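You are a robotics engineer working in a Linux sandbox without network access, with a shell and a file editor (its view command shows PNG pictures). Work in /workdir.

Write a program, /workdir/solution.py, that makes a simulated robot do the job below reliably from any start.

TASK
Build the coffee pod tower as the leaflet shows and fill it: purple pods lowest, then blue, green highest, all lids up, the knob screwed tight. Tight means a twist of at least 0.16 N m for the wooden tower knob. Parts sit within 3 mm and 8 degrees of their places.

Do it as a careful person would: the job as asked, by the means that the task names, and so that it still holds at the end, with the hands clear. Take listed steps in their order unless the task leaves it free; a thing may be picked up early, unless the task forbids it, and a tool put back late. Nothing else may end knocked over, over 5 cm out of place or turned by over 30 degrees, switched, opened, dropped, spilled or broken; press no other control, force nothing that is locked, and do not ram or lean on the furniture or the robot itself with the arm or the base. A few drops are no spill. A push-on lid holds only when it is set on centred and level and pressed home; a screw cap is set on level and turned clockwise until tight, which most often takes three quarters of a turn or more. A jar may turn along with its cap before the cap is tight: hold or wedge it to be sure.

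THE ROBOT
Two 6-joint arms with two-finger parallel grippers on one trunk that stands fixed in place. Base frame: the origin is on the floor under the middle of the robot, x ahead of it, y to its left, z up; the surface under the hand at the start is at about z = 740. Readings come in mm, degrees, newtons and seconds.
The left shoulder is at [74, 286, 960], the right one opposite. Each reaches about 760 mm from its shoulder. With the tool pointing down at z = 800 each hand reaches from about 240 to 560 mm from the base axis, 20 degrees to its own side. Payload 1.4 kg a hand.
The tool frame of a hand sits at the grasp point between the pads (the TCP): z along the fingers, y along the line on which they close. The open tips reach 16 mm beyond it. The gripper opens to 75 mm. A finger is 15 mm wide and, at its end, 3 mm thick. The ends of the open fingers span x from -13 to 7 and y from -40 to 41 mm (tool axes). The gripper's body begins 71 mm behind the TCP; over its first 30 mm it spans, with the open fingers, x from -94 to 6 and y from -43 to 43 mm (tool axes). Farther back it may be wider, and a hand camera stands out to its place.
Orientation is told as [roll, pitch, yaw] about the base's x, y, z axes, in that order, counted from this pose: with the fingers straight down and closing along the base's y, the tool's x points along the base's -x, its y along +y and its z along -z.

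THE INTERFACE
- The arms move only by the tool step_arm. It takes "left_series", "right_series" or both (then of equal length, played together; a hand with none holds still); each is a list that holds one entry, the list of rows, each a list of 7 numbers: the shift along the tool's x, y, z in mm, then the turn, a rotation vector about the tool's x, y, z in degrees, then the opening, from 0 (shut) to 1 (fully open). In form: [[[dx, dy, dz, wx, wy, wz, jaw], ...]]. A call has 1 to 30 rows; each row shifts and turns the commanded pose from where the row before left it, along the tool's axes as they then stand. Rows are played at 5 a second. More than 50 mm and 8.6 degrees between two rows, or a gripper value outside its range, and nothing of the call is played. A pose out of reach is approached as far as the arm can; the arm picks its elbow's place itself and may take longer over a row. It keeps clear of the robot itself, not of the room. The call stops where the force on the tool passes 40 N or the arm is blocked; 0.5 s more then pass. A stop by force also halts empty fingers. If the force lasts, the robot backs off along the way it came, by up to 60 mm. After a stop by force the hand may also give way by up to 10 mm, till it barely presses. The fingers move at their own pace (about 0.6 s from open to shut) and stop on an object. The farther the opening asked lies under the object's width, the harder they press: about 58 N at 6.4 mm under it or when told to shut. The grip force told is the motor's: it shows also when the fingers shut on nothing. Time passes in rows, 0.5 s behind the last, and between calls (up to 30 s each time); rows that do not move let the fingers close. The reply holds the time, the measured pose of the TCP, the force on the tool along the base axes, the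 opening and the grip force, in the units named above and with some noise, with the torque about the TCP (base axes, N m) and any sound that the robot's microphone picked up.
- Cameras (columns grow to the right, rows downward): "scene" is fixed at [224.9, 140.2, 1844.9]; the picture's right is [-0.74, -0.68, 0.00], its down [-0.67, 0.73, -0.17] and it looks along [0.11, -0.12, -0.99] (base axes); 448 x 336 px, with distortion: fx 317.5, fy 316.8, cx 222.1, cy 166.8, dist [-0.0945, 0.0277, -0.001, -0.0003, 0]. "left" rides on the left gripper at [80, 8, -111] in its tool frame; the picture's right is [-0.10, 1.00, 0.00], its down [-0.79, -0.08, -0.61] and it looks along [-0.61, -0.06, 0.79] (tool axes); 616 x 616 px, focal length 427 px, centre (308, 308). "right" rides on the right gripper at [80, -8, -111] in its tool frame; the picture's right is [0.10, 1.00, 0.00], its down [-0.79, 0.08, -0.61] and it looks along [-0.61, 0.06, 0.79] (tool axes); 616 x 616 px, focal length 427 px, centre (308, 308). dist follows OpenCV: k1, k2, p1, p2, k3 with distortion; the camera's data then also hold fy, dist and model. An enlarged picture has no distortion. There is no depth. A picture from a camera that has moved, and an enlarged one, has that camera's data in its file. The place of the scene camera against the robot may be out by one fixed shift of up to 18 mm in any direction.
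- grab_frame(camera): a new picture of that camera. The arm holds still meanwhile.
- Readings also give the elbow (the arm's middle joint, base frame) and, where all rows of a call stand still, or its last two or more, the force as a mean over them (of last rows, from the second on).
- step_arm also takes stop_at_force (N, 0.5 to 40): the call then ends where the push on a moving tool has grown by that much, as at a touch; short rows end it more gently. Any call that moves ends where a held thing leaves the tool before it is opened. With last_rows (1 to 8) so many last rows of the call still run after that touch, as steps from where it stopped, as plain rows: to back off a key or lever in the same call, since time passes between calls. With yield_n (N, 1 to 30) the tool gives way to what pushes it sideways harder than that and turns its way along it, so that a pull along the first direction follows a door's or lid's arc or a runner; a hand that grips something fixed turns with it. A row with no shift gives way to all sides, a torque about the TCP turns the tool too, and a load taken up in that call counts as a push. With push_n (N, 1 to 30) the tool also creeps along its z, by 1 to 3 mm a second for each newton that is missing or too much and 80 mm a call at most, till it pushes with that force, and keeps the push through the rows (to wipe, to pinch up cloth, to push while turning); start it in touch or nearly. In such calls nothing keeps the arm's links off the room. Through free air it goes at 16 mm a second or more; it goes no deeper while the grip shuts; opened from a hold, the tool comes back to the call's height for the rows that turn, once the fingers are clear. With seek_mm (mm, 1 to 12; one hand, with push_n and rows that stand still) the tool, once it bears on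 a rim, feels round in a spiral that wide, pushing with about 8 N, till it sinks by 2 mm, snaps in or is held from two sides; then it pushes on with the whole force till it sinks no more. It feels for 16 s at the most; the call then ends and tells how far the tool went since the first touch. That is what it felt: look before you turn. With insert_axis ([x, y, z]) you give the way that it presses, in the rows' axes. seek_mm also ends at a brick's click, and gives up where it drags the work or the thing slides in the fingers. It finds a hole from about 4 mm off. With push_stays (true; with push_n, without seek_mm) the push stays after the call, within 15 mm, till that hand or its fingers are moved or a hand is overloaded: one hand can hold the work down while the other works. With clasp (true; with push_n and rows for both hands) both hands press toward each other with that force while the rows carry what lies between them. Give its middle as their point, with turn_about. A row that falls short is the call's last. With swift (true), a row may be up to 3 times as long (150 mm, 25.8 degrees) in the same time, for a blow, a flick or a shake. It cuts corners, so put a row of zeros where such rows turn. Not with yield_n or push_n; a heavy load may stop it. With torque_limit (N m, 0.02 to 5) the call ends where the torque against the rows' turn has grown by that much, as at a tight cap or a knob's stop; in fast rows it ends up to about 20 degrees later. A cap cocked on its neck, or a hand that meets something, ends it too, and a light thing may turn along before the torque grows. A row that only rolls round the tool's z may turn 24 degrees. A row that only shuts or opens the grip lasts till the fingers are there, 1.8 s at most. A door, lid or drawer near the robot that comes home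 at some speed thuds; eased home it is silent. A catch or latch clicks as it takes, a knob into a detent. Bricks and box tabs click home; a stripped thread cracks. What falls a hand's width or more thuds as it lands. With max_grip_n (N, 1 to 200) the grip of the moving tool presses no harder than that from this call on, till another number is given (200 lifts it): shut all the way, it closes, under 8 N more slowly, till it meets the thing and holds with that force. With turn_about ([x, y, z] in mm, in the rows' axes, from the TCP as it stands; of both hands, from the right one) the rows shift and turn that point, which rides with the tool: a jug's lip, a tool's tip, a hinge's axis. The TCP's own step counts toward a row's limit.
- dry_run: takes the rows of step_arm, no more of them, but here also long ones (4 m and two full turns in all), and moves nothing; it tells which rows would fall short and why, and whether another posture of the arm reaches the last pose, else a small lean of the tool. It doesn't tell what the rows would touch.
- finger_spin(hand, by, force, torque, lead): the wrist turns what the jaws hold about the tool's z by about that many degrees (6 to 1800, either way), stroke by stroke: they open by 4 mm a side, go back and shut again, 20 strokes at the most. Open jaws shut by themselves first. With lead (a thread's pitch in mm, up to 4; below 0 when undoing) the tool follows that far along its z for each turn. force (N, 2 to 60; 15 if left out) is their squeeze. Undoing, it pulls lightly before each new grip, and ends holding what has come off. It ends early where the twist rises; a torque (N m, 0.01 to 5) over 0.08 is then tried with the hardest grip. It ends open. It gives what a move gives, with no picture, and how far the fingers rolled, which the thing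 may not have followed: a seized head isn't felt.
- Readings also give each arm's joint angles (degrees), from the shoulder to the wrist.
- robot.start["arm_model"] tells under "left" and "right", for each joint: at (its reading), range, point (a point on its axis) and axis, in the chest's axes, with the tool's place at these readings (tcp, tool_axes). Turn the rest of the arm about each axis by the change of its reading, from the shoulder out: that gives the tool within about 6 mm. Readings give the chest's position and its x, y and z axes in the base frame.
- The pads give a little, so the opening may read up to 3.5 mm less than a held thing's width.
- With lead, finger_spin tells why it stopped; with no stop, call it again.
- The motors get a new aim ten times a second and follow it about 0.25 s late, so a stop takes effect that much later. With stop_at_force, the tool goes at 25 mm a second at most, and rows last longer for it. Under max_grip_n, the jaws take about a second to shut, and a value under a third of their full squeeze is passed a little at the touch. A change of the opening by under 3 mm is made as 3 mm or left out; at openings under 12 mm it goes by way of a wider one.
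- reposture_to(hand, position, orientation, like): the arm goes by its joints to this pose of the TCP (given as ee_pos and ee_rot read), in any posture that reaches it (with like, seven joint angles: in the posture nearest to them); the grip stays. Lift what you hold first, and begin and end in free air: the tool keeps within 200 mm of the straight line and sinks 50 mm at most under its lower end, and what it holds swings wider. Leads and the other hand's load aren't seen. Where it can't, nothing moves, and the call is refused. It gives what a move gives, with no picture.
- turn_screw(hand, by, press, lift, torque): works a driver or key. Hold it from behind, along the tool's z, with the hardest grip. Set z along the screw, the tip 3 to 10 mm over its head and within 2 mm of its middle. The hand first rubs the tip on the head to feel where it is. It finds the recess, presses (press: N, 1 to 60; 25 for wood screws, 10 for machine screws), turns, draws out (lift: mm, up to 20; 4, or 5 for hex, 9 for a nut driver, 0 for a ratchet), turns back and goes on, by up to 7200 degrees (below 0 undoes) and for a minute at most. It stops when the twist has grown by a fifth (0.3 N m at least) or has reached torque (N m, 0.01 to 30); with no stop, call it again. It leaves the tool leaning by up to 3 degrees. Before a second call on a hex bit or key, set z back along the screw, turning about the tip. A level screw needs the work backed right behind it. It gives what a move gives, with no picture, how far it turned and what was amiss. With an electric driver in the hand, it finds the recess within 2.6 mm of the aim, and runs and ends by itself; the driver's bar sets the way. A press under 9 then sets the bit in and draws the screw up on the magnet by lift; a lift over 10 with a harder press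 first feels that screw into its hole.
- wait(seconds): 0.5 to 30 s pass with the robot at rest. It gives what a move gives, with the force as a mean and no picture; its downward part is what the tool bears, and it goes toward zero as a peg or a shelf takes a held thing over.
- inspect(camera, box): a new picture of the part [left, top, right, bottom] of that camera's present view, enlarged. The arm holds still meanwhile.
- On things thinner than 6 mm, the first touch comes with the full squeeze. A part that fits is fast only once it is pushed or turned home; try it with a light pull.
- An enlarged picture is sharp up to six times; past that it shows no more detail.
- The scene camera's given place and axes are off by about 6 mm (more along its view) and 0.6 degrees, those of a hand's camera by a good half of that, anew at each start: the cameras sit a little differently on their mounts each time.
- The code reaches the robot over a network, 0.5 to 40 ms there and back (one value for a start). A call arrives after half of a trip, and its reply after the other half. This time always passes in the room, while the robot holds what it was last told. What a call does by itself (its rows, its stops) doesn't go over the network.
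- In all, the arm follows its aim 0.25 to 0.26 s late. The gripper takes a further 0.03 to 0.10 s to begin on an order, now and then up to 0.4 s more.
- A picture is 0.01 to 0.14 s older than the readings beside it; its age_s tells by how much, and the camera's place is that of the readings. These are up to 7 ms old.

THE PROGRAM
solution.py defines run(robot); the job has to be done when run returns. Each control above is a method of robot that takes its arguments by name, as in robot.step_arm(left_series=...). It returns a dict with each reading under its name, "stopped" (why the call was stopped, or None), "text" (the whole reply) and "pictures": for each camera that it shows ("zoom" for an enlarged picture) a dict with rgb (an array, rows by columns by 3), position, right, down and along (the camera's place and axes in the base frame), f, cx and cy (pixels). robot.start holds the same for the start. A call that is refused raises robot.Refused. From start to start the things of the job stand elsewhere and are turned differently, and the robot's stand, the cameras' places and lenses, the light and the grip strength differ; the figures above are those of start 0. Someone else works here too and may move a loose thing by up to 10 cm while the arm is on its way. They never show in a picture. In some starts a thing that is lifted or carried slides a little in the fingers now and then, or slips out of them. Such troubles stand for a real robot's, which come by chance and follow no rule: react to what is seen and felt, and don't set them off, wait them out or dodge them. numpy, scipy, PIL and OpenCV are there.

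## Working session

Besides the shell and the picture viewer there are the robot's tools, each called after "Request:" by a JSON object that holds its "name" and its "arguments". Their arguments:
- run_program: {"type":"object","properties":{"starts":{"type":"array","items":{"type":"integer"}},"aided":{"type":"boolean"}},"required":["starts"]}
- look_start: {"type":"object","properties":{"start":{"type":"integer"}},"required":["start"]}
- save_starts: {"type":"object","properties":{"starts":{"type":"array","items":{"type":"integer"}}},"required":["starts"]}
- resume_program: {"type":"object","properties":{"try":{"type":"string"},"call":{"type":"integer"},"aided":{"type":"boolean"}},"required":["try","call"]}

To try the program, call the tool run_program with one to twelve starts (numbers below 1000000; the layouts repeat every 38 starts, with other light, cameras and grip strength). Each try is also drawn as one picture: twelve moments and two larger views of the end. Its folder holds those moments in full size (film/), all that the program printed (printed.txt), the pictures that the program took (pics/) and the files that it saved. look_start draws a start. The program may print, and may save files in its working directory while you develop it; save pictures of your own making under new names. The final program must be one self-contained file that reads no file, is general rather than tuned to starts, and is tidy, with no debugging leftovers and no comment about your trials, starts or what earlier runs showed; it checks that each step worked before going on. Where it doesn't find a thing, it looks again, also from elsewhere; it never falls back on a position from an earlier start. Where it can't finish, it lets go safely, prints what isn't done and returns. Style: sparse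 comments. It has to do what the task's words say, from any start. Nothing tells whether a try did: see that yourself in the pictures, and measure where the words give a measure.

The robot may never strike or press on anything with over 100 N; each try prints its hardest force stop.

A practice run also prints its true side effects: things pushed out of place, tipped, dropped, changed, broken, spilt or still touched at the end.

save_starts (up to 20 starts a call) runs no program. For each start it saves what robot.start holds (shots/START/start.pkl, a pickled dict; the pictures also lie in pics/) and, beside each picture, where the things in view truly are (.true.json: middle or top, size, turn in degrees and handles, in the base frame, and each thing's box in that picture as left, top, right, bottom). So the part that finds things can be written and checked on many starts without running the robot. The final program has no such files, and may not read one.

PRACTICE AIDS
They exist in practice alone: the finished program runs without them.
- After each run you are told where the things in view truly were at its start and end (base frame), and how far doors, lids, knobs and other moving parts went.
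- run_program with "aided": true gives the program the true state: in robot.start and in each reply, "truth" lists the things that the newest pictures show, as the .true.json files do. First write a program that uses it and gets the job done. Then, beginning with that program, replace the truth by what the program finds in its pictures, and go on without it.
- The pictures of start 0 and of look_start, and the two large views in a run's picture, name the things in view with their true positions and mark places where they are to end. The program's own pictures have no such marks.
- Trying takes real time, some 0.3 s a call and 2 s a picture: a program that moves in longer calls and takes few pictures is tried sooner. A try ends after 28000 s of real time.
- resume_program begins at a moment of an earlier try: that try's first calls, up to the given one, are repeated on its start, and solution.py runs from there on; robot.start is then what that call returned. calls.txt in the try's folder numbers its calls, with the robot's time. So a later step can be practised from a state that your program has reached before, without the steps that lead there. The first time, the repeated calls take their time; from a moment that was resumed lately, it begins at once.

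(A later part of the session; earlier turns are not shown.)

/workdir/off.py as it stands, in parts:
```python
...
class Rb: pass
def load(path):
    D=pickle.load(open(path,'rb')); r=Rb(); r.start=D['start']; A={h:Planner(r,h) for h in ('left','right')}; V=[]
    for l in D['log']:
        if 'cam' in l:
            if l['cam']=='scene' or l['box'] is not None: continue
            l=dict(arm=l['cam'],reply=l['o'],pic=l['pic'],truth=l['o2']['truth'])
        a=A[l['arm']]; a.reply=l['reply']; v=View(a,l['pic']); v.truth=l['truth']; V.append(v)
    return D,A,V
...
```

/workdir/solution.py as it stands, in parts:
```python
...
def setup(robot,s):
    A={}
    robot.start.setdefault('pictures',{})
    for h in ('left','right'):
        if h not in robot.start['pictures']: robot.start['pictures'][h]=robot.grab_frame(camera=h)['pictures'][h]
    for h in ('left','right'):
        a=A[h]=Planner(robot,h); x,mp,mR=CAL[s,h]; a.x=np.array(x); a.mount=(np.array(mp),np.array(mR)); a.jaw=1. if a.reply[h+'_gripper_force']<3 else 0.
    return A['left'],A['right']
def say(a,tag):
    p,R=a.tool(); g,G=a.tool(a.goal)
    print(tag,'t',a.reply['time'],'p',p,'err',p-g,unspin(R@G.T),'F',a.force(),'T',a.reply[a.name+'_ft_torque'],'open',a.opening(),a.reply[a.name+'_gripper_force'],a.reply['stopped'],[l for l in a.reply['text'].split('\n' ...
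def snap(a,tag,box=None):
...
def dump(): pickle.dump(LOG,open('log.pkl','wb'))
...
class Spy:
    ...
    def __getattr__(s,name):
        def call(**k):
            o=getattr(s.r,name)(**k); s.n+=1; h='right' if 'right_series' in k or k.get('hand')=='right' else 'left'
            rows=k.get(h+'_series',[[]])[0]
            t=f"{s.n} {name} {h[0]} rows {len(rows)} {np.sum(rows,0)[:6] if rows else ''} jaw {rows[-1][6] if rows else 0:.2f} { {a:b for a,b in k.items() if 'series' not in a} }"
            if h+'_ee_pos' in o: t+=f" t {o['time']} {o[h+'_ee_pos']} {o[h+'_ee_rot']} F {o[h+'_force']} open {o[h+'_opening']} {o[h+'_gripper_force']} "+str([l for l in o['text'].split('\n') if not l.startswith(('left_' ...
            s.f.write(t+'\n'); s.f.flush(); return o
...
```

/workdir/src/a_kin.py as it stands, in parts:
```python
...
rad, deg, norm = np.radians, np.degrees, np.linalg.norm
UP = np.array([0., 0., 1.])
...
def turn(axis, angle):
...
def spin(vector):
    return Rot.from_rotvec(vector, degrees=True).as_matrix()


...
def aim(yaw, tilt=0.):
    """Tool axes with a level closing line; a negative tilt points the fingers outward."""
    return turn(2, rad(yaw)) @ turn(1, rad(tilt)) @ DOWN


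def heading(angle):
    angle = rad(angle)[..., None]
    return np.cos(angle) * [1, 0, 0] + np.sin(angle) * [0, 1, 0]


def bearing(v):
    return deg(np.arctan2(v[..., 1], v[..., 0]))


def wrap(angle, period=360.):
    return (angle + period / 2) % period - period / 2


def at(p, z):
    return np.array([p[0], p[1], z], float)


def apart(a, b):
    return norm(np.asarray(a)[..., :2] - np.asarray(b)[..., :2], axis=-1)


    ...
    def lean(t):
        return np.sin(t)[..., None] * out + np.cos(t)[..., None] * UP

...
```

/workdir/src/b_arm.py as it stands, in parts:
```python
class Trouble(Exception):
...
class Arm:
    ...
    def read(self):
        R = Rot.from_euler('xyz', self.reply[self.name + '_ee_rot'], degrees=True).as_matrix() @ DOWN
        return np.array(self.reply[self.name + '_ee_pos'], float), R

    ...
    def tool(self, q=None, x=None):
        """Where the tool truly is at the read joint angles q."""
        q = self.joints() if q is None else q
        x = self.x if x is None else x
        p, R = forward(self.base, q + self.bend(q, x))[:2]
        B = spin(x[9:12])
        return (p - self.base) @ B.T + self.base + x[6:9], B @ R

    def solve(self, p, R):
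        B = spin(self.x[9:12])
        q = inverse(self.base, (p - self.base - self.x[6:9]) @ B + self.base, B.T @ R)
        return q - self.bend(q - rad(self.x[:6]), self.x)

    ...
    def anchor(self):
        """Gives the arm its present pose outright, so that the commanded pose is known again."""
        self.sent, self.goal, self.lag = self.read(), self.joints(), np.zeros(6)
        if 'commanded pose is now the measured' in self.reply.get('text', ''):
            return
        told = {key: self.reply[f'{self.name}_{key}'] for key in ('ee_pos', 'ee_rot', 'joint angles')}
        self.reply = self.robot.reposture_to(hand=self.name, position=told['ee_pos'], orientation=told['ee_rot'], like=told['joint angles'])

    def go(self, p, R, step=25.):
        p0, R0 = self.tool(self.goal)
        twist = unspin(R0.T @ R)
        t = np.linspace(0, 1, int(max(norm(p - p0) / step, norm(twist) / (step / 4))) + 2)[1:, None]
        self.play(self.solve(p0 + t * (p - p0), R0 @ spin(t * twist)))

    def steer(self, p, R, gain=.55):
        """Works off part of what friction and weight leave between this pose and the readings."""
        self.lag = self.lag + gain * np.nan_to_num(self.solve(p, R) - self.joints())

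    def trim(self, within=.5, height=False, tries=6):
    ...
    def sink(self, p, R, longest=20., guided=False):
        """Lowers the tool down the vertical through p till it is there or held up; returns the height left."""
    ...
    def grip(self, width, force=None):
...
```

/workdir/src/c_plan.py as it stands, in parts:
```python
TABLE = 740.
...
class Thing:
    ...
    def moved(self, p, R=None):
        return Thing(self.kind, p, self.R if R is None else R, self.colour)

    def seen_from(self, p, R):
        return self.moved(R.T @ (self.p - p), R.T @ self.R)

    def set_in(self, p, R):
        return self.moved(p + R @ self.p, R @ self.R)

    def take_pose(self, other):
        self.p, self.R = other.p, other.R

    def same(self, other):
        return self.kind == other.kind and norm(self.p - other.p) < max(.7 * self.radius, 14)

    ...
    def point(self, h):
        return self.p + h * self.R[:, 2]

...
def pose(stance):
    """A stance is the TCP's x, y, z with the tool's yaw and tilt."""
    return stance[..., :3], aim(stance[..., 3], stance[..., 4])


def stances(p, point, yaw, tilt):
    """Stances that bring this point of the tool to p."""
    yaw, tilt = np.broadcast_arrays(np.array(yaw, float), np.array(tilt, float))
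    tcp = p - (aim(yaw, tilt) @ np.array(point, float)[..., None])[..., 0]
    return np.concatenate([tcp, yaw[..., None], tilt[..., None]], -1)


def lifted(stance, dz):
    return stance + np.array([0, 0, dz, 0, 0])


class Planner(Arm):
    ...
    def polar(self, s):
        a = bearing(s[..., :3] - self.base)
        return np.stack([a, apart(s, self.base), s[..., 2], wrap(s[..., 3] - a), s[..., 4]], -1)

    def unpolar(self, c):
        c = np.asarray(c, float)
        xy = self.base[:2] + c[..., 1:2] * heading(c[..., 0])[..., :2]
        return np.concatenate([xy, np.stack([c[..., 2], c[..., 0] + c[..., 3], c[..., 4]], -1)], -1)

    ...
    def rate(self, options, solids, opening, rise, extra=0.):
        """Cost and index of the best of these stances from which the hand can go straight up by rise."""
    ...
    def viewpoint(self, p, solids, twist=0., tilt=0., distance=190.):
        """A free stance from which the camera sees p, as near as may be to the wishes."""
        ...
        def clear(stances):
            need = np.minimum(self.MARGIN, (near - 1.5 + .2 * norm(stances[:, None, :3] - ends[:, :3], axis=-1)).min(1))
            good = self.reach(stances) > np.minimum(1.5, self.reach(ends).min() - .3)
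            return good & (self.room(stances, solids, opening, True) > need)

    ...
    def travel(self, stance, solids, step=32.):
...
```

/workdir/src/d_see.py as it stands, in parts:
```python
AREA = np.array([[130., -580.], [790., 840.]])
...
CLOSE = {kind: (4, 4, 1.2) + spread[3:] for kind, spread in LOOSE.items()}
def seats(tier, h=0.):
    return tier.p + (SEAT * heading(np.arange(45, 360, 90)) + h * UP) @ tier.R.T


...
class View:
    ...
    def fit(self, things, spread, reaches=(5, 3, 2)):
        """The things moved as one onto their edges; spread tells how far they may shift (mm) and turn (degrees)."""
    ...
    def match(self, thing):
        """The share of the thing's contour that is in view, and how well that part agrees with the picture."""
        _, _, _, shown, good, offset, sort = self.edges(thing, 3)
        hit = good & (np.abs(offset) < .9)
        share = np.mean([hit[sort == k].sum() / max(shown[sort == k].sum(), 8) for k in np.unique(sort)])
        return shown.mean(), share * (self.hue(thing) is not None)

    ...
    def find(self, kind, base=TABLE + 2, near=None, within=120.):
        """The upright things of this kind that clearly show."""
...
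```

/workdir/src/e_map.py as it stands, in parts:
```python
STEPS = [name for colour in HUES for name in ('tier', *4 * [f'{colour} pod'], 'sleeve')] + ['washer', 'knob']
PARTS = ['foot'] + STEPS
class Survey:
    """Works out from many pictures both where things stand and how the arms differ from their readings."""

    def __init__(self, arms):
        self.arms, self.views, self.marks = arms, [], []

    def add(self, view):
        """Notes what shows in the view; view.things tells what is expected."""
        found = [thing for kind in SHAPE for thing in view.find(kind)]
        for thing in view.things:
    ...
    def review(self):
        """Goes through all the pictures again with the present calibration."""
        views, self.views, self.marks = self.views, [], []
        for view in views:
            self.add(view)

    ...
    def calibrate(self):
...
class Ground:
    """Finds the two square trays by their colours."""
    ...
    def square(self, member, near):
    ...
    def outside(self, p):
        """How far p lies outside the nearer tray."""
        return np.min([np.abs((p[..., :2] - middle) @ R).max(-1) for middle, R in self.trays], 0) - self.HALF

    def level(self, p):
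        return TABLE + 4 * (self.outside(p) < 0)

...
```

```bash
cd /workdir && cat > src/f_job.py <<'E'


# How a part is held: the height on it, the tool's point there, opening, force, the part's width and the tool's tilts.
Grasp = namedtuple('Grasp', 'height point opening force width tilts')
GRASP = {
    'pod': Grasp(43, (-2, 0, 0), 64, 12, 49.6, (0, -10, -20, -30, -40)),
    'sleeve': Grasp(33, (0, 0, 5), 36, 15, 19.1, (-20, -30, -40)),
    'washer': Grasp(2.5, (1.5, 0, 13), 44, 15, 24.8, (0, -10, -20)),
    'knob': Grasp(21, (1, 0, 4), 54, 30, 33.8, (0, -10, -20)),
    'tier': Grasp(2, (7, 0, 16), 56, 200, 44.2, (-40,)),
}
Plan = namedtuple('Plan', 'cost arm thing hold index')
YAWS = np.arange(-180, 180, 10.)
HOVER, TIP, POST = 50., TABLE + 222, 9.9
# Bearing, radius, twist and tilt of the first pictures, all taken from above the post.
SURVEY = [(-25, 280, 0, 0), (-52, 290, -12, 0), (-48, 400, 25, -18), (-15, 400, -25, -18), (-25, 220, 35, 5),
          (5, 280, 0, 0), (15, 400, 20, -18), (35, 300, -40, 0), (15, 220, 10, 5), (58, 250, 0, 2)]
ANGLES = [(-105, 0), (-60, 0), (-45, -30), (0, -40), (45, -30), (0, 20), (60, 0), (105, 0)]


def grips(thing):
    """Sets of stances from which the thing can be taken; within a set it comes to sit alike in the hand."""
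    grasp = GRASP[thing.kind]
    if thing.kind == 'tier':
        rings = seats(thing, grasp.height)
        yaws = bearing(thing.p - rings) + np.arange(-45, 46, 15)[:, None]
        return [stances(rings + 2.5 * heading(yaw), grasp.point, yaw, tilt) for yaw in yaws for tilt in grasp.tilts]
    return [stances(thing.point(grasp.height), grasp.point, YAWS, tilt) for tilt in grasp.tilts]


def landings(load, target):
    """Stances that bring the load to the target."""
    tilt = deg(np.arctan2(load.R[0, 2], -load.R[2, 2]))
    if load.kind == 'tier':
        return stances(target.p, load.p, bearing(target.R[:, 0]) - bearing(aim(0, tilt) @ load.R[:, 0]) + np.arange(0, 360, 90), tilt)
    return stances(target.p, load.p, YAWS, tilt)


class Job:
    def __init__(self, robot):
        self.robot = robot
        self.arms = self.left, self.right = [Planner(robot, name) for name in ('left', 'right')]
        self.loose, self.tower, self.lost = [], [], []
        self.ground = self.site = None
        self.out = list(self.arms)
        self.tries = 0
        self.rng = np.random.default_rng(0)

    # What is known

    def foot(self):
        return next((thing for thing in self.tower + self.loose if thing.kind == 'foot'), None)

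    def solids(self, but=None):
        solids = [solid for thing in self.tower + self.loose if thing is not but for solid in thing.solids()]
        return solids if self.foot() else solids + [(*AREA.mean(0), 900, TIP - 4)]

    def missing(self):
        return Counter(PARTS) - Counter(str(thing) for thing in self.tower + self.loose + [arm.load for arm in self.arms])

    def top(self):
        """The highest tier, or the foot, with what stands on it."""
        return self.tower[max(k for k, thing in enumerate(self.tower) if thing.kind in ('foot', 'tier')):]

    def threaded(self, thing):
        return bool(self.tower) and apart(thing.p, self.tower[0].p) < 12

    def places(self, kind):
        """Where the next part of this kind belongs."""
        top, foot = self.top(), self.tower[0]
        if kind == 'pod':
            return [Thing(kind, p) for p in seats(top[0], 2.7) if all(apart(p, thing.p) > 20 for thing in top)]
        below = [thing for thing in top if thing.kind != 'pod'][-1]
        return [Thing(kind, at(foot.p, below.p[2] + (16 if below is foot else below.height)), foot.R)]

    def hinders(self, p, thing):
        """Whether the thing at p would be in the way of the foot or of the work at the tower."""
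        foot = self.foot()
        way = np.linspace(foot.p, foot.p if self.tower else self.site, 15)
        return apart(p[..., None, :], way).min(-1) < foot.radius + thing.radius + (26 if thing.height > 30 else 6)

    # Moving and looking

    def park(self, arm):
        arm.travel(arm.unpolar([65 * arm.side, 200, 1010, 0, 0]), self.solids())
        self.out.remove(arm)

    def move(self, arm, stance):
        for other in [other for other in self.out if other is not arm]:
            self.park(other)
        self.out = [arm]
        arm.travel(stance, self.solids())

    def look(self, arm, p=None, *wishes):
        """A picture from where the arm is, or of the point p."""
        if p is not None:
            self.move(arm, arm.viewpoint(p, self.solids(), *wishes))
        arm.play([], rest=1)
        held = [arm.load.set_in(*arm.tool())] if arm.load else []
        return View(arm, self.robot.grab_frame(camera=arm.name)['pictures'][arm.name], self.tower + self.loose + held)

    def explore(self):
        survey = Survey(self.arms)
        for arm in self.arms:
            arm.anchor()
        for arm in self.arms:
            for angle, radius, twist, tilt in SURVEY:
                self.move(arm, arm.unpolar([angle * arm.side, radius, 1000, twist * arm.side, tilt]))
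                survey.add(self.look(arm))
        survey.calibrate()
        survey.review()
        survey.calibrate()
        self.loose = survey.things()
        self.search('foot', 'tier')
        self.ground = Ground(survey.views, self.loose)
        Planner.rear = self.ground.back + 25
        for arm in self.arms[::-1]:
            things = sorted((thing for thing in self.loose if thing.kind in ('pod', 'tier')), key=lambda thing: abs(apart(thing.p, arm.base) - 340))
            for k, angles in enumerate(ANGLES):
                view = self.look(arm, things[k % 2].point(20), *angles, 210)
                survey.add(view)
                self.refresh(view)
        survey.calibrate()
        self.loose = survey.things()
        self.search(*PARTS)

    def fresh(self, view, name, **where):
        """Things of this name in the view that aren't on the map."""
        found = [thing for thing in view.find(name.split()[-1], **where) if str(thing) == name]
        return [thing for thing in found if not any(thing.same(other) for other in self.tower + self.loose)
                and (not self.ground or thing.p[0] < self.ground.back + 40)]

    def refresh(self, view, wanted=None):
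        """Follows up the loose things in view that have been moved, and the wanted one to the millimetre."""
        for thing in list(self.loose):
            fitted, seen, share = view.follow(thing, CLOSE[thing.kind])
            if seen > .3 and share > .5:
                if thing is wanted:
                    thing.take_pose(fitted)
            elif seen > .5 or thing is wanted:
                view.things.remove(thing)
                found = self.fresh(view, str(thing), near=thing.p, within=130)
                if found:
                    thing.take_pose(min(found, key=lambda other: apart(other.p, thing.p)))
                    thing.take_pose(view.follow(thing, CLOSE[thing.kind])[0])
                elif thing is wanted:
                    self.loose.remove(thing)
                    self.lost.append(thing.p)
                    raise Trouble(f'the {thing} is not where it was')
                view.things.append(thing)

    def search(self, *needed):
        """Looks round the places where things were lost, and all over the table for what is needed."""
        grid = [np.array([x, y, 0.]) for k, x in enumerate((330, 530)) for y in np.arange(-400, 700, 175)[::1 - 2 * k]]
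        points = [p + d for p in self.lost for d in (0, *70 * heading(np.array([0, 120, 240])))]
        close = len(points)
        self.lost = []
        for k, p in enumerate(points + [p + self.rng.uniform(-50, 50, 3) for p in 2 * grid]):
            if not self.missing() or k >= close and not Counter(needed) - Counter(map(str, self.loose)):
                break
            arm = min(self.arms, key=lambda arm: apart(p, arm.base))
            try:
                view = self.look(arm, at(p, TABLE), self.rng.uniform(-45, 45), 0, 270)
            except Trouble:
                continue
            self.refresh(view)
            for name, count in self.missing().items():
                self.loose += self.fresh(view, name)[:count]

    def align(self, view):
        """How far the top of the tower seems shifted in this view; None where it doesn't show well."""
        top = self.top()
        fitted = view.fit(top, (3, 3, 1.5, .05, .05, .3), (7, 4, 2))
        seen, share = np.transpose([view.match(thing) for thing in fitted])
        if seen.sum() > .3 and seen @ share > .45 * seen.sum():
            return fitted[-1].p - top[-1].p

    # Planning

    def entry(self, target):
        """How far above the target a part first meets what takes it."""
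        return TIP - target.p[2] if self.threaded(target) else 9.

    def landing(self, arm, load, targets):
        """Cost, stance and target of the best way to set the load down."""
        ways = []
        for target in targets:
            # The post ends in the hand before a sleeve is down; from there the sleeve slides.
            short = max(TIP - 96 - target.p[2], 0) if load.kind == 'sleeve' and self.threaded(target) else 0
            options = lifted(landings(load, target), short)
            cost, k = arm.rate(options, self.solids(), GRASP[load.kind].opening, self.entry(target) - short + 22)
            ways.append((cost, lifted(options[k], -short), target))
        return min(ways, key=lambda way: way[0])

    def plan(self, thing, targets):
        """The best way to bring the thing to one of the targets with one grip."""
        best, opening = Plan(np.inf, None, thing, 0, 0), GRASP[thing.kind].opening
        for arm in self.arms:
            for hold, options in enumerate(grips(thing)):
                p, R = pose(options)
                tips = np.array([p + R @ [x, y * (opening / 2 + 2), 16] for x in (-5, 7) for y in (-1, 0, 1)])
                rim = np.maximum(self.ground.rim(tips), 4 * (tips[..., 2] - TABLE - 13)).min(0)
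                cost, k = arm.rate(options, self.solids(thing), opening, self.rise(thing), np.clip(8 - rim, 0, None) / 2)
                if cost < best.cost:
                    cost += self.landing(arm, thing.seen_from(*pose(options[k])), targets)[0]
                    if cost < best.cost:
                        best = Plan(cost, arm, thing, hold, k)
        return best

    def rise(self, thing):
        return max(HOVER, self.entry(thing) + 22)

    def spots(self, thing, arms):
        """Free places for the thing that are handy for these arms, the best first."""
        points = self.ground.points[::3, ::3].reshape(-1, 3).copy()
        points[:, 2] = self.ground.level(points)
        free = np.min([apart(points, other.p) - other.radius for other in self.loose + self.tower if other is not thing], 0) - thing.radius
        cost = np.clip(45 - free, 0, None) / 15 + np.clip(170 - apart(points, self.site), 0, None) / 25
        for arm in arms:
            cost += np.square((apart(points, arm.base) - 350) / 120)
        good = (self.ground.room(points) > thing.radius + 8) & (free > 14) & ~self.hinders(points, thing) & (apart(points, thing.p) > 40)
        chosen = []
        for p in points[good][np.argsort(cost[good])]:
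            if len(chosen) < 12 and all(apart(p, other.p) > 35 for other in chosen):
                chosen.append(Thing(thing.kind, p, turn(2, rad(bearing(thing.R[:, 0]))), thing.colour))
        return chosen

    def relay(self, things, targets=None):
        """A plan and a spot by way of which one of the things can get to the targets."""
        for thing in things:
            for spot in self.spots(thing, self.arms):
                if not targets or self.plan(spot, targets).arm:
                    plan = self.plan(thing, [spot])
                    if plan.arm:
                        return plan, spot
        raise Trouble(f'there is no way to move the {things[0]}')

    # Handling

    def holds(self, arm):
        if arm.load and arm.opening() < .6 * GRASP[arm.load.kind].width:
            self.lost.append(arm.load.set_in(*arm.tool()).p)
            arm.load = None
            arm.grip(40)
        return bool(arm.load)

    def take(self, plan):
        _, arm, thing, hold, index = plan
        grasp, planned = GRASP[thing.kind], thing.p
        arm.grip(grasp.opening, 200)
        if thing.kind == 'tier':
            self.refresh(self.look(arm, thing.point(10), 0, -10, 200), thing)
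        if apart(planned, thing.p) < 8:
            self.move(arm, lifted(grips(thing)[hold][index], HOVER))
            arm.trim(1.5, tries=2)
            self.refresh(self.look(arm), thing)
        if apart(planned, thing.p) >= 8:
            raise Trouble(f'the {thing} has been moved')
        p, R = pose(grips(thing)[hold][index])
        arm.go(p + HOVER * UP, R)
        if arm.sink(p, R) > 5:
            arm.go(p + HOVER * UP, R)
            raise Trouble(f'the fingers met something over the {thing}')
        if abs(arm.grip(0, grasp.force) - grasp.width) > 3:
            arm.grip(grasp.opening)
            arm.go(p + HOVER * UP, R)
            raise Trouble(f'the {thing} is not held properly')
        now, axes = arm.tool()
        arm.load = thing.seen_from(now + axes[:, 1] * ((p - now) @ axes[:, 1]), axes)
        self.loose.remove(thing)
        arm.go(p + self.rise(thing) * UP, R, 14)

    def exact(self, arm, target, in_tower):
        """The tool's pose that brings the load to the target, as both show from here."""
        view = self.look(arm)
        p, R = arm.tool()
        held, _, share = view.follow(view.things[-1], (2.5, 2.5, 2.5, 2, 2, 2))
        if share > .3:
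            arm.load = held.seen_from(p, R)
        shift = self.align(view) if in_tower else None
        up = R @ arm.load.R[:, 2]
        R = spin(deg(np.cross(up, target.R[:, 2]))) @ R
        if target.kind == 'tier':
            R = turn(2, rad(wrap(bearing(target.R[:, 0]) - bearing(R @ arm.load.R[:, 0]), 90))) @ R
        return target.p + (0 if shift is None else shift) - R @ arm.load.p, R

    def lower(self, arm, target, p, R):
        """Brings the load down to the target; returns whether it can be let go."""
        entry, kind = self.entry(target), target.kind
        arm.go(p + (entry + 22) * UP, R)
        arm.sink(p + (entry + 4) * UP, R)
        arm.trim()
        if not self.threaded(target):
            return arm.sink(p - .5 * UP, R) < 4.5
        if kind != 'tier':
            end = {'sleeve': max(entry - 96, 0), 'washer': 0, 'knob': 6}[kind]
            return arm.sink(p + (end - .5) * UP, R, 15) < (4.3 if kind == 'knob' else 8)
        if arm.sink(p + (entry - 10) * UP, R) > 5:
            return False
        for twist in (0, 4, -4, 8, -8):
            axes = turn(2, rad(twist)) @ R
            tcp = p + (R - axes) @ arm.load.p
            arm.go(at(tcp, arm.tool(arm.goal)[0][2]), axes, 8)
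            if arm.sink(tcp + (entry - 45) * UP, axes, 6, True) < 3:
                arm.sink(tcp - .5 * UP, axes, 20, True)
                return True
        return False

    def put(self, arm, targets, in_tower=False):
        """Sets the load down at one of the targets, and returns that one."""
        name, opening = str(arm.load), GRASP[arm.load.kind].opening
        cost, stance, target = self.landing(arm, arm.load, targets)
        if np.isinf(cost):
            raise Trouble(f'the {name} cannot be set down')
        rise = self.entry(target) + 22
        self.move(arm, lifted(stance, rise))
        arm.trim(1.5, True, 3)
        p, R = self.exact(arm, target, in_tower)
        p += min(self.tries, 3) * .7 * heading(137. * self.tries)
        down = self.lower(arm, target, p, R)
        if down:
            target = Thing(target.kind, target.p, target.R, arm.load.colour)
            arm.load = None
            arm.grip(opening)
        p1, R = arm.tool(arm.goal)
        arm.go(at(p1, p[2] + rise), R)
        if not down:
            raise Trouble(f'the {name} did not go down')
        return target

    def shelve(self, plan, spot):
        self.take(plan)
        self.loose.append(self.put(plan.arm, [spot]))

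    def unload(self):
        for arm in self.arms:
            if self.holds(arm):
                self.loose.append(self.put(arm, self.spots(arm.load.set_in(*arm.tool()), [arm])))

    def confirm(self, arm, target):
        """Looks whether the part sits in its place, and notes where it is."""
        kind = target.kind
        wishes = [None] * (kind in ('pod', 'washer', 'knob')) + [(0, -10, 220), (45, -10, 220), (-45, -10, 220)]
        self.loose.append(target)
        for wish in wishes:
            view = self.look(arm, target.point(target.height), *wish) if wish else self.look(arm)
            shift = None if kind == 'tier' else self.align(view)
            expected = target.p + (0 if shift is None else shift)
            spread = {'pod': (3, 3, 2, 3, 3, .01), 'tier': (4, 4, 2, .3, .3, 3), 'knob': (2, 2, 5, 3, 3, .01)}.get(kind, (2, 2, 2, .5, .5, .01))
            for dz in np.arange(6 * (kind == 'knob'), self.entry(target), 6):
                fitted, seen, share = view.follow(target.moved(expected + dz * UP), spread)
                if seen > .3 and share > .55:
                    off = fitted.p - expected
                    if kind == 'tier' and abs(off[2]) < 4:
                        for thing in self.tower + [target]:
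                            thing.p = thing.p + at(off, 0)
                        target.R = turn(2, rad(bearing(fitted.R[:, 0])))
                    elif norm(off[:2]) < 3 and abs(off[2]) < (11 if kind == 'knob' else 3) and fitted.lean() < (10 if kind == 'knob' else 6):
                        target.p = target.p + at(off, 0) * (kind == 'pod')
                    else:
                        target.p, target.R = target.p + off, fitted.R
                        raise Trouble(f'the {target} sits wrongly')
                    self.tower.append(self.loose.pop())
                    return
        self.lost.append(self.loose.pop().p)
        raise Trouble(f'the {target} is not in its place')

    # The foot

    def at_post(self, p, twist=0., back=0., tilt=-40.):
        yaw = bearing(p - self.left.base) + twist
        return np.array([*at(p - back * heading(yaw), TIP - 57), yaw, tilt])

    def reach_post(self, foot):
        arm, planned = self.left, foot.p
        arm.grip(44, 200)
        self.move(arm, self.at_post(foot.p, 0, 70, -25))
        self.refresh(self.look(arm), foot)
        if apart(planned, foot.p) > 8:
            raise Trouble('the foot has been moved')
        arm.go(*pose(self.at_post(foot.p, 0, 30)), 12)
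        arm.trim(2, True, 3)
        arm.go(*pose(self.at_post(foot.p)), 12)
        arm.trim(.8)

    def leave_post(self, p):
        self.left.grip(44)
        self.left.go(*pose(self.at_post(p)), 12)
        self.left.go(*pose(self.at_post(p, 0, 70, -25)), 14)

    def carry_foot(self, foot):
        """Takes the foot by its post and sets it down where both arms can work at it."""
        arm = self.left
        self.reach_post(foot)
        try:
            if not POST - 1.5 < arm.grip(0, 200) < 1.5 * POST:
                raise Trouble('the post is not between the fingers')
            start = pose(self.at_post(foot.p))
            arm.go(start[0] + 35 * UP, start[1], 8)
            arm.trim(4, True, 4)
            for p in np.linspace(foot.p, self.site, int(apart(foot.p, self.site) / 45) + 2)[1:]:
                arm.steer(*arm.tool(arm.goal), .5)
                arm.go(*pose(lifted(self.at_post(p), 35)), 10)
            arm.trim(2, True, 3)
            lag = arm.lag
            for part in np.linspace(.8, 0, 5):
                arm.lag = lag * min(2 * part, 1)
                arm.go(*pose(lifted(self.at_post(self.site), max(70 * part - 35, 0))), 3)
        finally:
            foot.p = at(arm.tool()[0], TABLE)
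            self.leave_post(foot.p)

    def feel_post(self, foot):
        """Tells by the post's width in four directions how its faces are turned."""
        arm, yaws, widths = self.left, [], []
        self.reach_post(foot)
        for twist in (-33, -11, 11, 33):
            arm.go(*pose(self.at_post(foot.p, twist)), 14)
            arm.trim(.8)
            widths.append(arm.grip(0, 15))
            yaws.append(bearing(arm.tool()[1][:, 1]))
            arm.grip(30)
        self.leave_post(foot.p)
        angles = np.arange(0, 90, .25)
        misses = POST * np.abs(heading(np.array(yaws) - angles[:, None])).sum(-1) - widths
        best = misses.std(1).argmin()
        if np.abs(misses[best]).max() > 1.2:
            raise Trouble('the post does not feel square')
        foot.R = turn(2, rad(angles[best]))

    def choose_site(self):
        points = self.ground.points.reshape(-1, 3)
        room = self.ground.room(points)
        good = (self.ground.outside(points) > 0) & (room > 82) & (apart(points, self.left.base) > 300)
        if not good.any():
            raise Trouble('there is no room for the tower')
        self.site = at(points[good][np.argmin(points[good, 0] - self.ground.rim(points[good]))], TABLE)

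    # The steps; each tells whether it is done

    def set_foot(self):
        self.unload()
        self.search('foot')
        foot = self.foot()
        if not foot:
            raise Trouble('the foot is not to be found')
        self.refresh(self.look(self.left, foot.point(10), 0, -10, 260), foot)
        strays = [thing for thing in self.loose if thing is not foot and self.hinders(thing.p, thing)]
        if strays:
            self.shelve(*self.relay(strays))
        elif apart(foot.p, self.site) > 14:
            self.carry_foot(foot)
        else:
            self.feel_post(foot)
            self.refresh(self.look(self.left), foot)
            foot.p = self.site = at(foot.p, TABLE)
            self.loose.remove(foot)
            self.tower.append(foot)
        return bool(self.tower)

    def add(self, name):
        targets = self.places(name.split()[-1])
        arm = next((arm for arm in self.arms if self.holds(arm)), None)
        if not arm or str(arm.load) != name or np.isinf(self.landing(arm, arm.load, targets)[0]):
            self.unload()
            self.search(name)
            things = [thing for thing in self.loose if str(thing) == name]
            if not things:
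                raise Trouble(f'no {name} is to be found')
            things = [thing for thing in things if thing.p[2] > TABLE + 12] or things
            plan = min((self.plan(thing, targets) for thing in things), key=lambda plan: plan.cost + apart(plan.thing.p, self.site) / 150)
            if not plan.arm:
                self.shelve(*self.relay(sorted(things, key=lambda thing: apart(thing.p, self.site)), targets))
                return False
            self.take(plan)
            arm = plan.arm
        self.confirm(arm, self.put(arm, targets, True))
        return True

    def tighten(self):
        """Turns the knob clockwise, stroke by stroke, till it is down and twice withstands the twist."""
        arm, knob = self.left, self.tower[-1]
        twists = np.linspace(60, -60, 31)
        arcs = [stances(knob.point(23), (1, 0, 0), bearing(knob.p - arm.base) + twists, tilt) for tilt in (-10, -15, -20, -25)]
        reach = arm.reach(lifted(np.array(arcs), 12))
        k = np.argmax((reach > 4).sum(1))
        arc = arcs[k][reach[k] > 4]
        arm.grip(50, 200)
        self.move(arm, lifted(arc[0], 32))
        height, stops = 7., 0
        for _ in range(45):
            arm.trim(1)
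            view = self.look(arm)
            self.tower.pop()
            shift = self.align(view)
            self.tower.append(knob)
            shift = np.zeros(3) if shift is None else shift
            fitted, _, share = view.follow(knob.moved(knob.p + shift + height * UP), (1, 1, 2, 1, 1, .01))
            if share > .5:
                height = np.clip(fitted.p[2] - knob.p[2] - shift[2], 0, 9)
            if stops >= 2 and height < 2.5:
                arm.go(*pose(lifted(arc[0], 32)))
                return True
            way = arc + [*shift + (height - 4) * UP, 0, 0]
            arm.sink(*pose(way[0]))
            arm.trim()
            if abs(arm.grip(0, 200) - GRASP['knob'].width) > 3:
                arm.grip(50)
                raise Trouble('the knob is not between the fingers')
            try:
                arm.play(arm.solve(*pose(lifted(way[1:], -1))), torque_limit=.25)
                stops = 0
            except Trouble:
                stops += 1
            arm.grip(50)
            done = np.abs(wrap(way[:, 3] - arm.stance()[3])).argmin()
            arm.play(arm.solve(*pose(lifted(way[done::-1][::-1][::2][::-1], 4))))
        raise Trouble('the knob does not get tight')

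    def persist(self, step, *what):
        self.tries = 0
        for _ in range(14):
            try:
                if step(*what):
                    return
            except (Trouble, self.robot.Refused) as trouble:
                print(f'Trying again: {trouble}')
                self.tries += 1
        raise Trouble('it failed too often')

    def work(self):
        self.explore()
        self.choose_site()
        self.persist(self.set_foot)
        for name in STEPS:
            self.persist(self.add, name)
        self.persist(self.tighten)
        for arm in list(self.out):
            self.park(arm)


def run(robot):
    job = Job(robot)
    try:
        job.work()
    except (Trouble, robot.Refused) as trouble:
        print(f'Not finished ({trouble})')
E
cat > src/dbg.py <<'E'


import pickle, traceback, time
np.set_printoptions(precision=1, suppress=True, linewidth=200)
NAMES = {'pod tower foot': 'foot', 'black tier': 'tier', 'chrome sleeve': 'sleeve'}
class Spy:
    def __init__(s, r): s.r = r; s.start = r.start; s.Refused = r.Refused; s.n = 0; s.f = open('spy.txt', 'w'); s.truth = []; s.pic = None; s.t = 0
    def note(s, *a):
        s.f.write('## ' + ' '.join(map(str, a)) + '\n'); s.f.flush()
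    def __getattr__(s, name):
        def call(**k):
            o = getattr(s.r, name)(**k); s.n += 1; h = 'right' if 'right_series' in k or k.get('hand') == 'right' else 'left'
            rows = k.get(h + '_series', [[]])[0]
            if name == 'grab_frame': s.truth = o.get('truth', []); s.pic = o['pictures'][k['camera']]
            t = f"{s.n} {name} {h[0]} rows {len(rows)} {np.sum(rows,0)[:6] if rows else ''} jaw {rows[-1][6] if rows else 0:.2f} { {a:b for a,b in k.items() if 'series' not in a} or '' }"
            if h + '_ee_pos' in o and name != 'grab_frame':
                s.t = o['time']; a = JOB[0].arms[h == 'right'] if JOB else None
                t += f" t {o['time']} F {o[h+'_force']} T {o[h+'_ft_torque'][2]} open {o[h+'_opening']} {o[h+'_gripper_force']} "
                if a:
                    keep = a.reply; a.reply = o; p, R = a.tool(); a.reply = keep; t += f"p {p} "
                t += str([l for l in o['text'].split('\n') if not l.startswith(('left_', 'right_', 'left joints allow', 'right joints allow', 'chest', 'time', 'stops so'))] or '')
            s.f.write(t + '\n'); s.f.flush(); return o
        return call
JOB, LOG = [], []
def tup(t): return (t.kind, t.p.copy(), t.R.copy(), t.colour)
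def show(x):
    if isinstance(x, Thing): return f'<{x} {x.p} lean {x.lean():.1f} yaw {bearing(x.R[:,0]):.1f}>'
    if isinstance(x, Plan): return f'plan({x.cost:.1f} {x.arm and x.arm.name} {show(x.thing)} {x.arm and x.arm.polar(grips(x.thing)[x.hold][x.index])})'
    if isinstance(x, Arm): return x.name
    if isinstance(x, View): return 'view'
    if isinstance(x, (list, tuple)): return '(' + ', '.join(show(y) for y in x[:6]) + ')'
    if isinstance(x, np.ndarray) and x.shape == (3, 3): return 'R'
    if isinstance(x, (float, np.floating)): return f'{x:.2f}'
    return str(x)
def trace(cls, name, enter=True):
    f = getattr(cls, name)
    def g(self, *a, **k):
        spy = JOB[0].robot
        if enter: spy.note('>', name, show(a))
        try: r = f(self, *a, **k)
        except Exception as e: spy.note('!', name, repr(e)); raise
        if r is not None: spy.note('<', name, show(r))
        return r
    setattr(cls, name, g)
for n in ('take', 'put', 'confirm', 'search', 'carry_foot', 'feel_post', 'add', 'tighten', 'exact', 'lower', 'relay'): trace(Job, n)
trace(Job, 'align', False); trace(Arm, 'sink')
_look = Job.look
def look(self, arm, *a):
    v = _look(self, arm, *a); spy = self.robot; k = len(LOG)
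    LOG.append(dict(n=spy.n, arm=arm.name, q=v.q, opening=v.opening, x=arm.x.copy(), fitted=arm.fitted, mount=arm.mount, base=arm.base, f=spy.pic['f'], truth=spy.truth,
                    things=[tup(t) for t in v.things], tower=len(self.tower), held=bool(arm.load), fits=[]))
    v.log = LOG[-1]; cv2.imwrite(f'v{k:03d}.png', spy.pic['rgb'][..., ::-1]); spy.note('view', k, arm.polar(arm.stance())); return v
Job.look = look
_follow = View.follow
def follow(self, thing, *a):
    r = _follow(self, thing, *a)
    if r[1] > 0 and hasattr(self, 'log') and self.log is LOG[-1]:
        self.log['fits'].append((tup(thing), tup(r[0]), r[1], r[2]))
        if JOB[0].site is not None and (norm(thing.point(thing.height / 2) - self.arm.tool(self.q)[0]) < 75 or thing.p[2] > TABLE + 10 or thing.kind == 'foot' or r[1] > .5 > r[2]):
            JOB[0].robot.note('   follow', show(r[0]), 'moved', r[0].p - thing.p, f'seen {r[1]:.2f} share {r[2]:.2f}')
    return r
View.follow = follow
_persist = Job.persist
def persist(self, step, *what):
    state = dict(n=self.robot.n, step=(step.__name__, what), loose=[tup(t) for t in self.loose], tower=[tup(t) for t in self.tower], site=self.site, ground=self.ground.__dict__, rear=Planner.rear,
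                 out=[a.name for a in self.out], arms=[{k: v for k, v in a.__dict__.items() if k not in ('robot', 'reply', 'load')} for a in self.arms])
    STATES.append(state); self.robot.note('STATE', len(STATES) - 1, state['step'], 'cpu', round(time.process_time()))
    return _persist(self, step, *what)
Job.persist = persist
STATES = []
_run = run
_init = Job.__init__
def init(self, robot):
    _init(self, robot); JOB[:] = [self]
Job.__init__ = init
def run(robot):
    spy = Spy(robot); LOG.clear(); STATES.clear(); JOB.clear()
    try: _run(spy)
    except Exception: traceback.print_exc(); print(traceback.format_exc())
    finally:
        pickle.dump((LOG, STATES), open('log.pkl', 'wb')); print('calls', spy.n, 'views', len(LOG), 'time', spy.t, 'cpu', round(time.process_time()), 'tower', len(JOB[0].tower))
E
cat > mk.sh <<'E'
#!/bin/bash
cd /workdir; cat src/a_kin.py src/b_arm.py src/c_plan.py src/d_see.py src/e_map.py src/f_job.py "$@" > solution.py; python -m py_compile solution.py
E
cat > t2.py <<'E'
from off import *
# offline planning check on surveyed layouts
for s in sys.argv[1:]:
    G,T,X=pickle.load(open(f'view/ground{s}.pkl','rb')); r=Rb(); r.start=pickle.load(open(f'shots/{s}/start.pkl','rb')); J=Job(r); J.ground=Ground.__new__(Ground); J.ground.__dict__=G
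    for a,x in zip(J.arms,X): a.x=x
    J.loose=[Thing(*t) for t in T]; Planner.rear=J.ground.back+25; J.choose_site(); foot=J.foot(); t0=time.time()
    print(s,'site',J.site,'r',[apart(J.site,a.base).round() for a in J.arms],'post reach',J.left.reach(np.array([lifted(J.at_post(foot.p),35),J.at_post(foot.p,0,70,-25),J.at_post(J.site,33),J.at_post(J.site,-33),J.at_post(J.site,0,70,-25)])))
    def do(plan,target):
        a=plan.arm; g=grips(plan.thing)[plan.hold][plan.index]; J.move(a,lifted(g,HOVER)); J.loose.remove(plan.thing); a.load=plan.thing.seen_from(*pose(g))
        c,st,t=J.landing(a,a.load,target); J.move(a,lifted(st,J.entry(t)+22)); a.load=None
        print('   ',plan.thing,plan.thing.p[:2].round(),a.name,round(plan.cost,1),a.polar(g)[[1,3,4]].round(),a.polar(st)[[1,3]].round(),t.p.round()); t.colour=plan.thing.colour; return t
    def play(self,path,rest=0,**k):
        if len(path): self.goal=path[-1]
    Arm.play=play
    try:
        while True:
            strays=[t for t in J.loose if t is not foot and J.hinders(t.p,t)]
            if not strays: break
            plan,spot=J.relay(strays); J.loose.append(do(plan,[spot]))
        foot.p=J.site; foot.R=turn(2,rad(np.random.uniform(0,90))); J.loose.remove(foot); J.tower=[foot]; print('yaw',bearing(foot.R[:,0]))
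        for name in STEPS:
            while True:
                targets=J.places(name.split()[-1]); things=[t for t in J.loose if str(t)==name]
                plan=min((J.plan(t,targets) for t in things),key=lambda plan: plan.cost+apart(plan.thing.p,J.site)/150)
                if plan.arm: J.tower.append(do(plan,targets)); break
                plan,spot=J.relay(sorted(things,key=lambda t:apart(t.p,J.site)),targets); print('  relay',end=''); J.loose.append(do(plan,[spot]))
    except Exception as e: import traceback; traceback.print_exc()
    print(time.time()-t0)
E
export OMP_NUM_THREADS=1; (python t2.py 3 > o0.txt 2>&1 & python t2.py 6 > o7.txt 2>&1; wait); cat o0.txt o7.txt
```

```text
Traceback (most recent call last):
  File "/workdir/t2.py", line 26, in <module>
    plan,spot=J.relay(sorted(things,key=lambda t:apart(t.p,J.site)),targets); print('  relay',end=''); J.loose.append(do(plan,[spot]))
                                                                                                                      ~~^^^^^^^^^^^^^
  File "/workdir/t2.py", line 9, in do
    a=plan.arm; g=grips(plan.thing)[plan.hold][plan.index]; J.move(a,lifted(g,HOVER)); J.loose.remove(plan.thing); a.load=plan.thing.seen_from(*pose(g))
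                                                            ~~~~~~^^^^^^^^^^^^^^^^^^^
  File "/workdir/src/f_job.py", line 92, in move
    arm.travel(stance, self.solids())
    ~~~~~~~~~~^^^^^^^^^^^^^^^^^^^^^^^
  File "/workdir/src/c_plan.py", line 216, in travel
    way = self.route(self.stance(), stance, solids)
  File "/workdir/src/c_plan.py", line 213, in route
    raise Trouble('no clear way')
off.Trouble: no clear way
3 site [402.  52. 740.] r [np.float64(422.0), np.float64(491.0)] post reach [21.26 30.03 64.44 60.59 55.84]
    green pod [422.  40.] right 4.0 [496.  -3. -30.] [561.   9.] [ 586. -100.  744.]
yaw 85.53722230525644
    tier [418. 239.] right 5.7 [596.   3. -40.] [438.   9.] [402.  52. 756.]
    purple pod [ 409. -106.] right 4.3 [397.  21. -10.] [488. -60.] [434.  14. 759.]
    purple pod [ 488. -181.] right 5.2 [442. -26. -40.] [439.  -6.] [364.  20. 759.]
    purple pod [ 568. -263.] right 5.8 [508. -44. -10.] [496.  39.] [370.  90. 759.]
  relay24.706600666046143
Traceback (most recent call last):
  File "/workdir/t2.py", line 25, in <module>
    if plan.arm: J.tower.append(do(plan,targets)); break
                                ~~^^^^^^^^^^^^^^
  File "/workdir/t2.py", line 9, in do
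    a=plan.arm; g=grips(plan.thing)[plan.hold][plan.index]; J.move(a,lifted(g,HOVER)); J.loose.remove(plan.thing); a.load=plan.thing.seen_from(*pose(g))
                                                            ~~~~~~^^^^^^^^^^^^^^^^^^^
  File "/workdir/src/f_job.py", line 92, in move
    arm.travel(stance, self.solids())
    ~~~~~~~~~~^^^^^^^^^^^^^^^^^^^^^^^
  File "/workdir/src/c_plan.py", line 216, in travel
    way = self.route(self.stance(), stance, solids)
  File "/workdir/src/c_plan.py", line 213, in route
    raise Trouble('no clear way')
off.Trouble: no clear way
6 site [366. 212. 740.] r [np.float64(319.0), np.float64(596.0)] post reach [67.66 55.39 41.57 41.39 38.45]
    blue pod [355. 154.] left 3.4 [327.  -4. -10.] [491. -26.] [ 346. -100.  744.]
yaw 67.55922326134504
13.63391923904419
```

```bash
cd /workdir && python - <<'E'
s=open('t2.py').read()
s=s.replace("    except Exception as e: import traceback; traceback.print_exc()\n","""    except Exception as e:
        import traceback; traceback.print_exc(limit=-1); tb=sys.exc_info()[2]
        while tb.tb_next: tb=tb.tb_next
        L=tb.tb_frame.f_locals
        if 'near' in L:
            a=L['self']; print(a.name,L['a'],L['b'],L['near'],len(L['nodes']),len(L['checked']),np.isinf(L['cost']).sum(),np.isinf(L['cost'][0]).sum(),np.isinf(L['cost'][1]).sum(), a.reach(L['ends']))
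            for e in L['ends']: S=np.array([lifted(e,z) for z in range(0,200,20)]); print(a.room(S,L['solids'],L['opening'],True),a.reach(S))
""")
open('t2.py','w').write(s)
E
export OMP_NUM_THREADS=1; (python t2.py 3 > o0.txt 2>&1 & python t2.py 6 > o7.txt 2>&1; wait); cat o0.txt o7.txt
```

```text
Traceback (most recent call last):
  File "/workdir/src/c_plan.py", line 213, in route
    raise Trouble('no clear way')
off.Trouble: no clear way
3 site [402.  52. 740.] r [np.float64(422.0), np.float64(491.0)] post reach [21.26 30.03 64.44 60.59 55.84]
    green pod [422.  40.] right 4.0 [496.  -3. -30.] [561.   9.] [ 586. -100.  744.]
yaw 40.16170875630216
    tier [418. 239.] right 5.9 [596. -27. -40.] [451.  28.] [402.  52. 756.]
    purple pod [ 409. -106.] right 4.6 [397.  21.   0.] [460.  80.] [352.  56. 759.]
    purple pod [ 488. -181.] right 5.4 [442. -26.   0.] [453. -92.] [398.   2. 759.]
right [-22.58 348.55 835.85   2.58  -0.  ] [  41.8   524.31  832.7  -101.8     0.06] [14.79 11.64] 72 69 336 15 70 [37.44  8.21]
[14.79 34.79 54.79 60.   60.   60.   60.   60.   60.   60.  ] [37.44 33.53 29.52 25.42 21.21 16.89 12.43  7.78  2.89 -2.37]
[11.64 11.79 11.79 12.56 12.56 12.56 12.56 16.56 22.15 30.02] [  8.21   2.25  -9.71 -99.   -99.   -99.   -99.   -99.   -99.   -99.  ]
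29.152342557907104
Traceback (most recent call last):
  File "/workdir/src/c_plan.py", line 213, in route
    raise Trouble('no clear way')
off.Trouble: no clear way
6 site [366. 212. 740.] r [np.float64(319.0), np.float64(596.0)] post reach [67.66 55.39 41.57 41.39 38.45]
    blue pod [355. 154.] left 3.4 [327.  -4. -10.] [491. -26.] [ 346. -100.  744.]
yaw 57.636117327645465
left [-54.23 490.52 817.67 -25.77  -9.99] [ 10.89 295.28 811.47  35.34 -40.  ] [16.48 16.72] 72 35 1200 40 36 [26.2  25.39]
[16.48 33.76 52.98 60.   60.   60.   60.   60.   60.   60.  ] [ 26.2   23.23  19.49  14.73   8.43  -1.11 -99.   -99.   -99.   -99.  ]
[16.72 36.72 48.41 48.41 48.95 53.4  60.   60.   60.   60.  ] [25.39 27.4  29.81 32.58 35.68 39.07 42.74 46.67 48.23 43.63]
9.766421556472778
```

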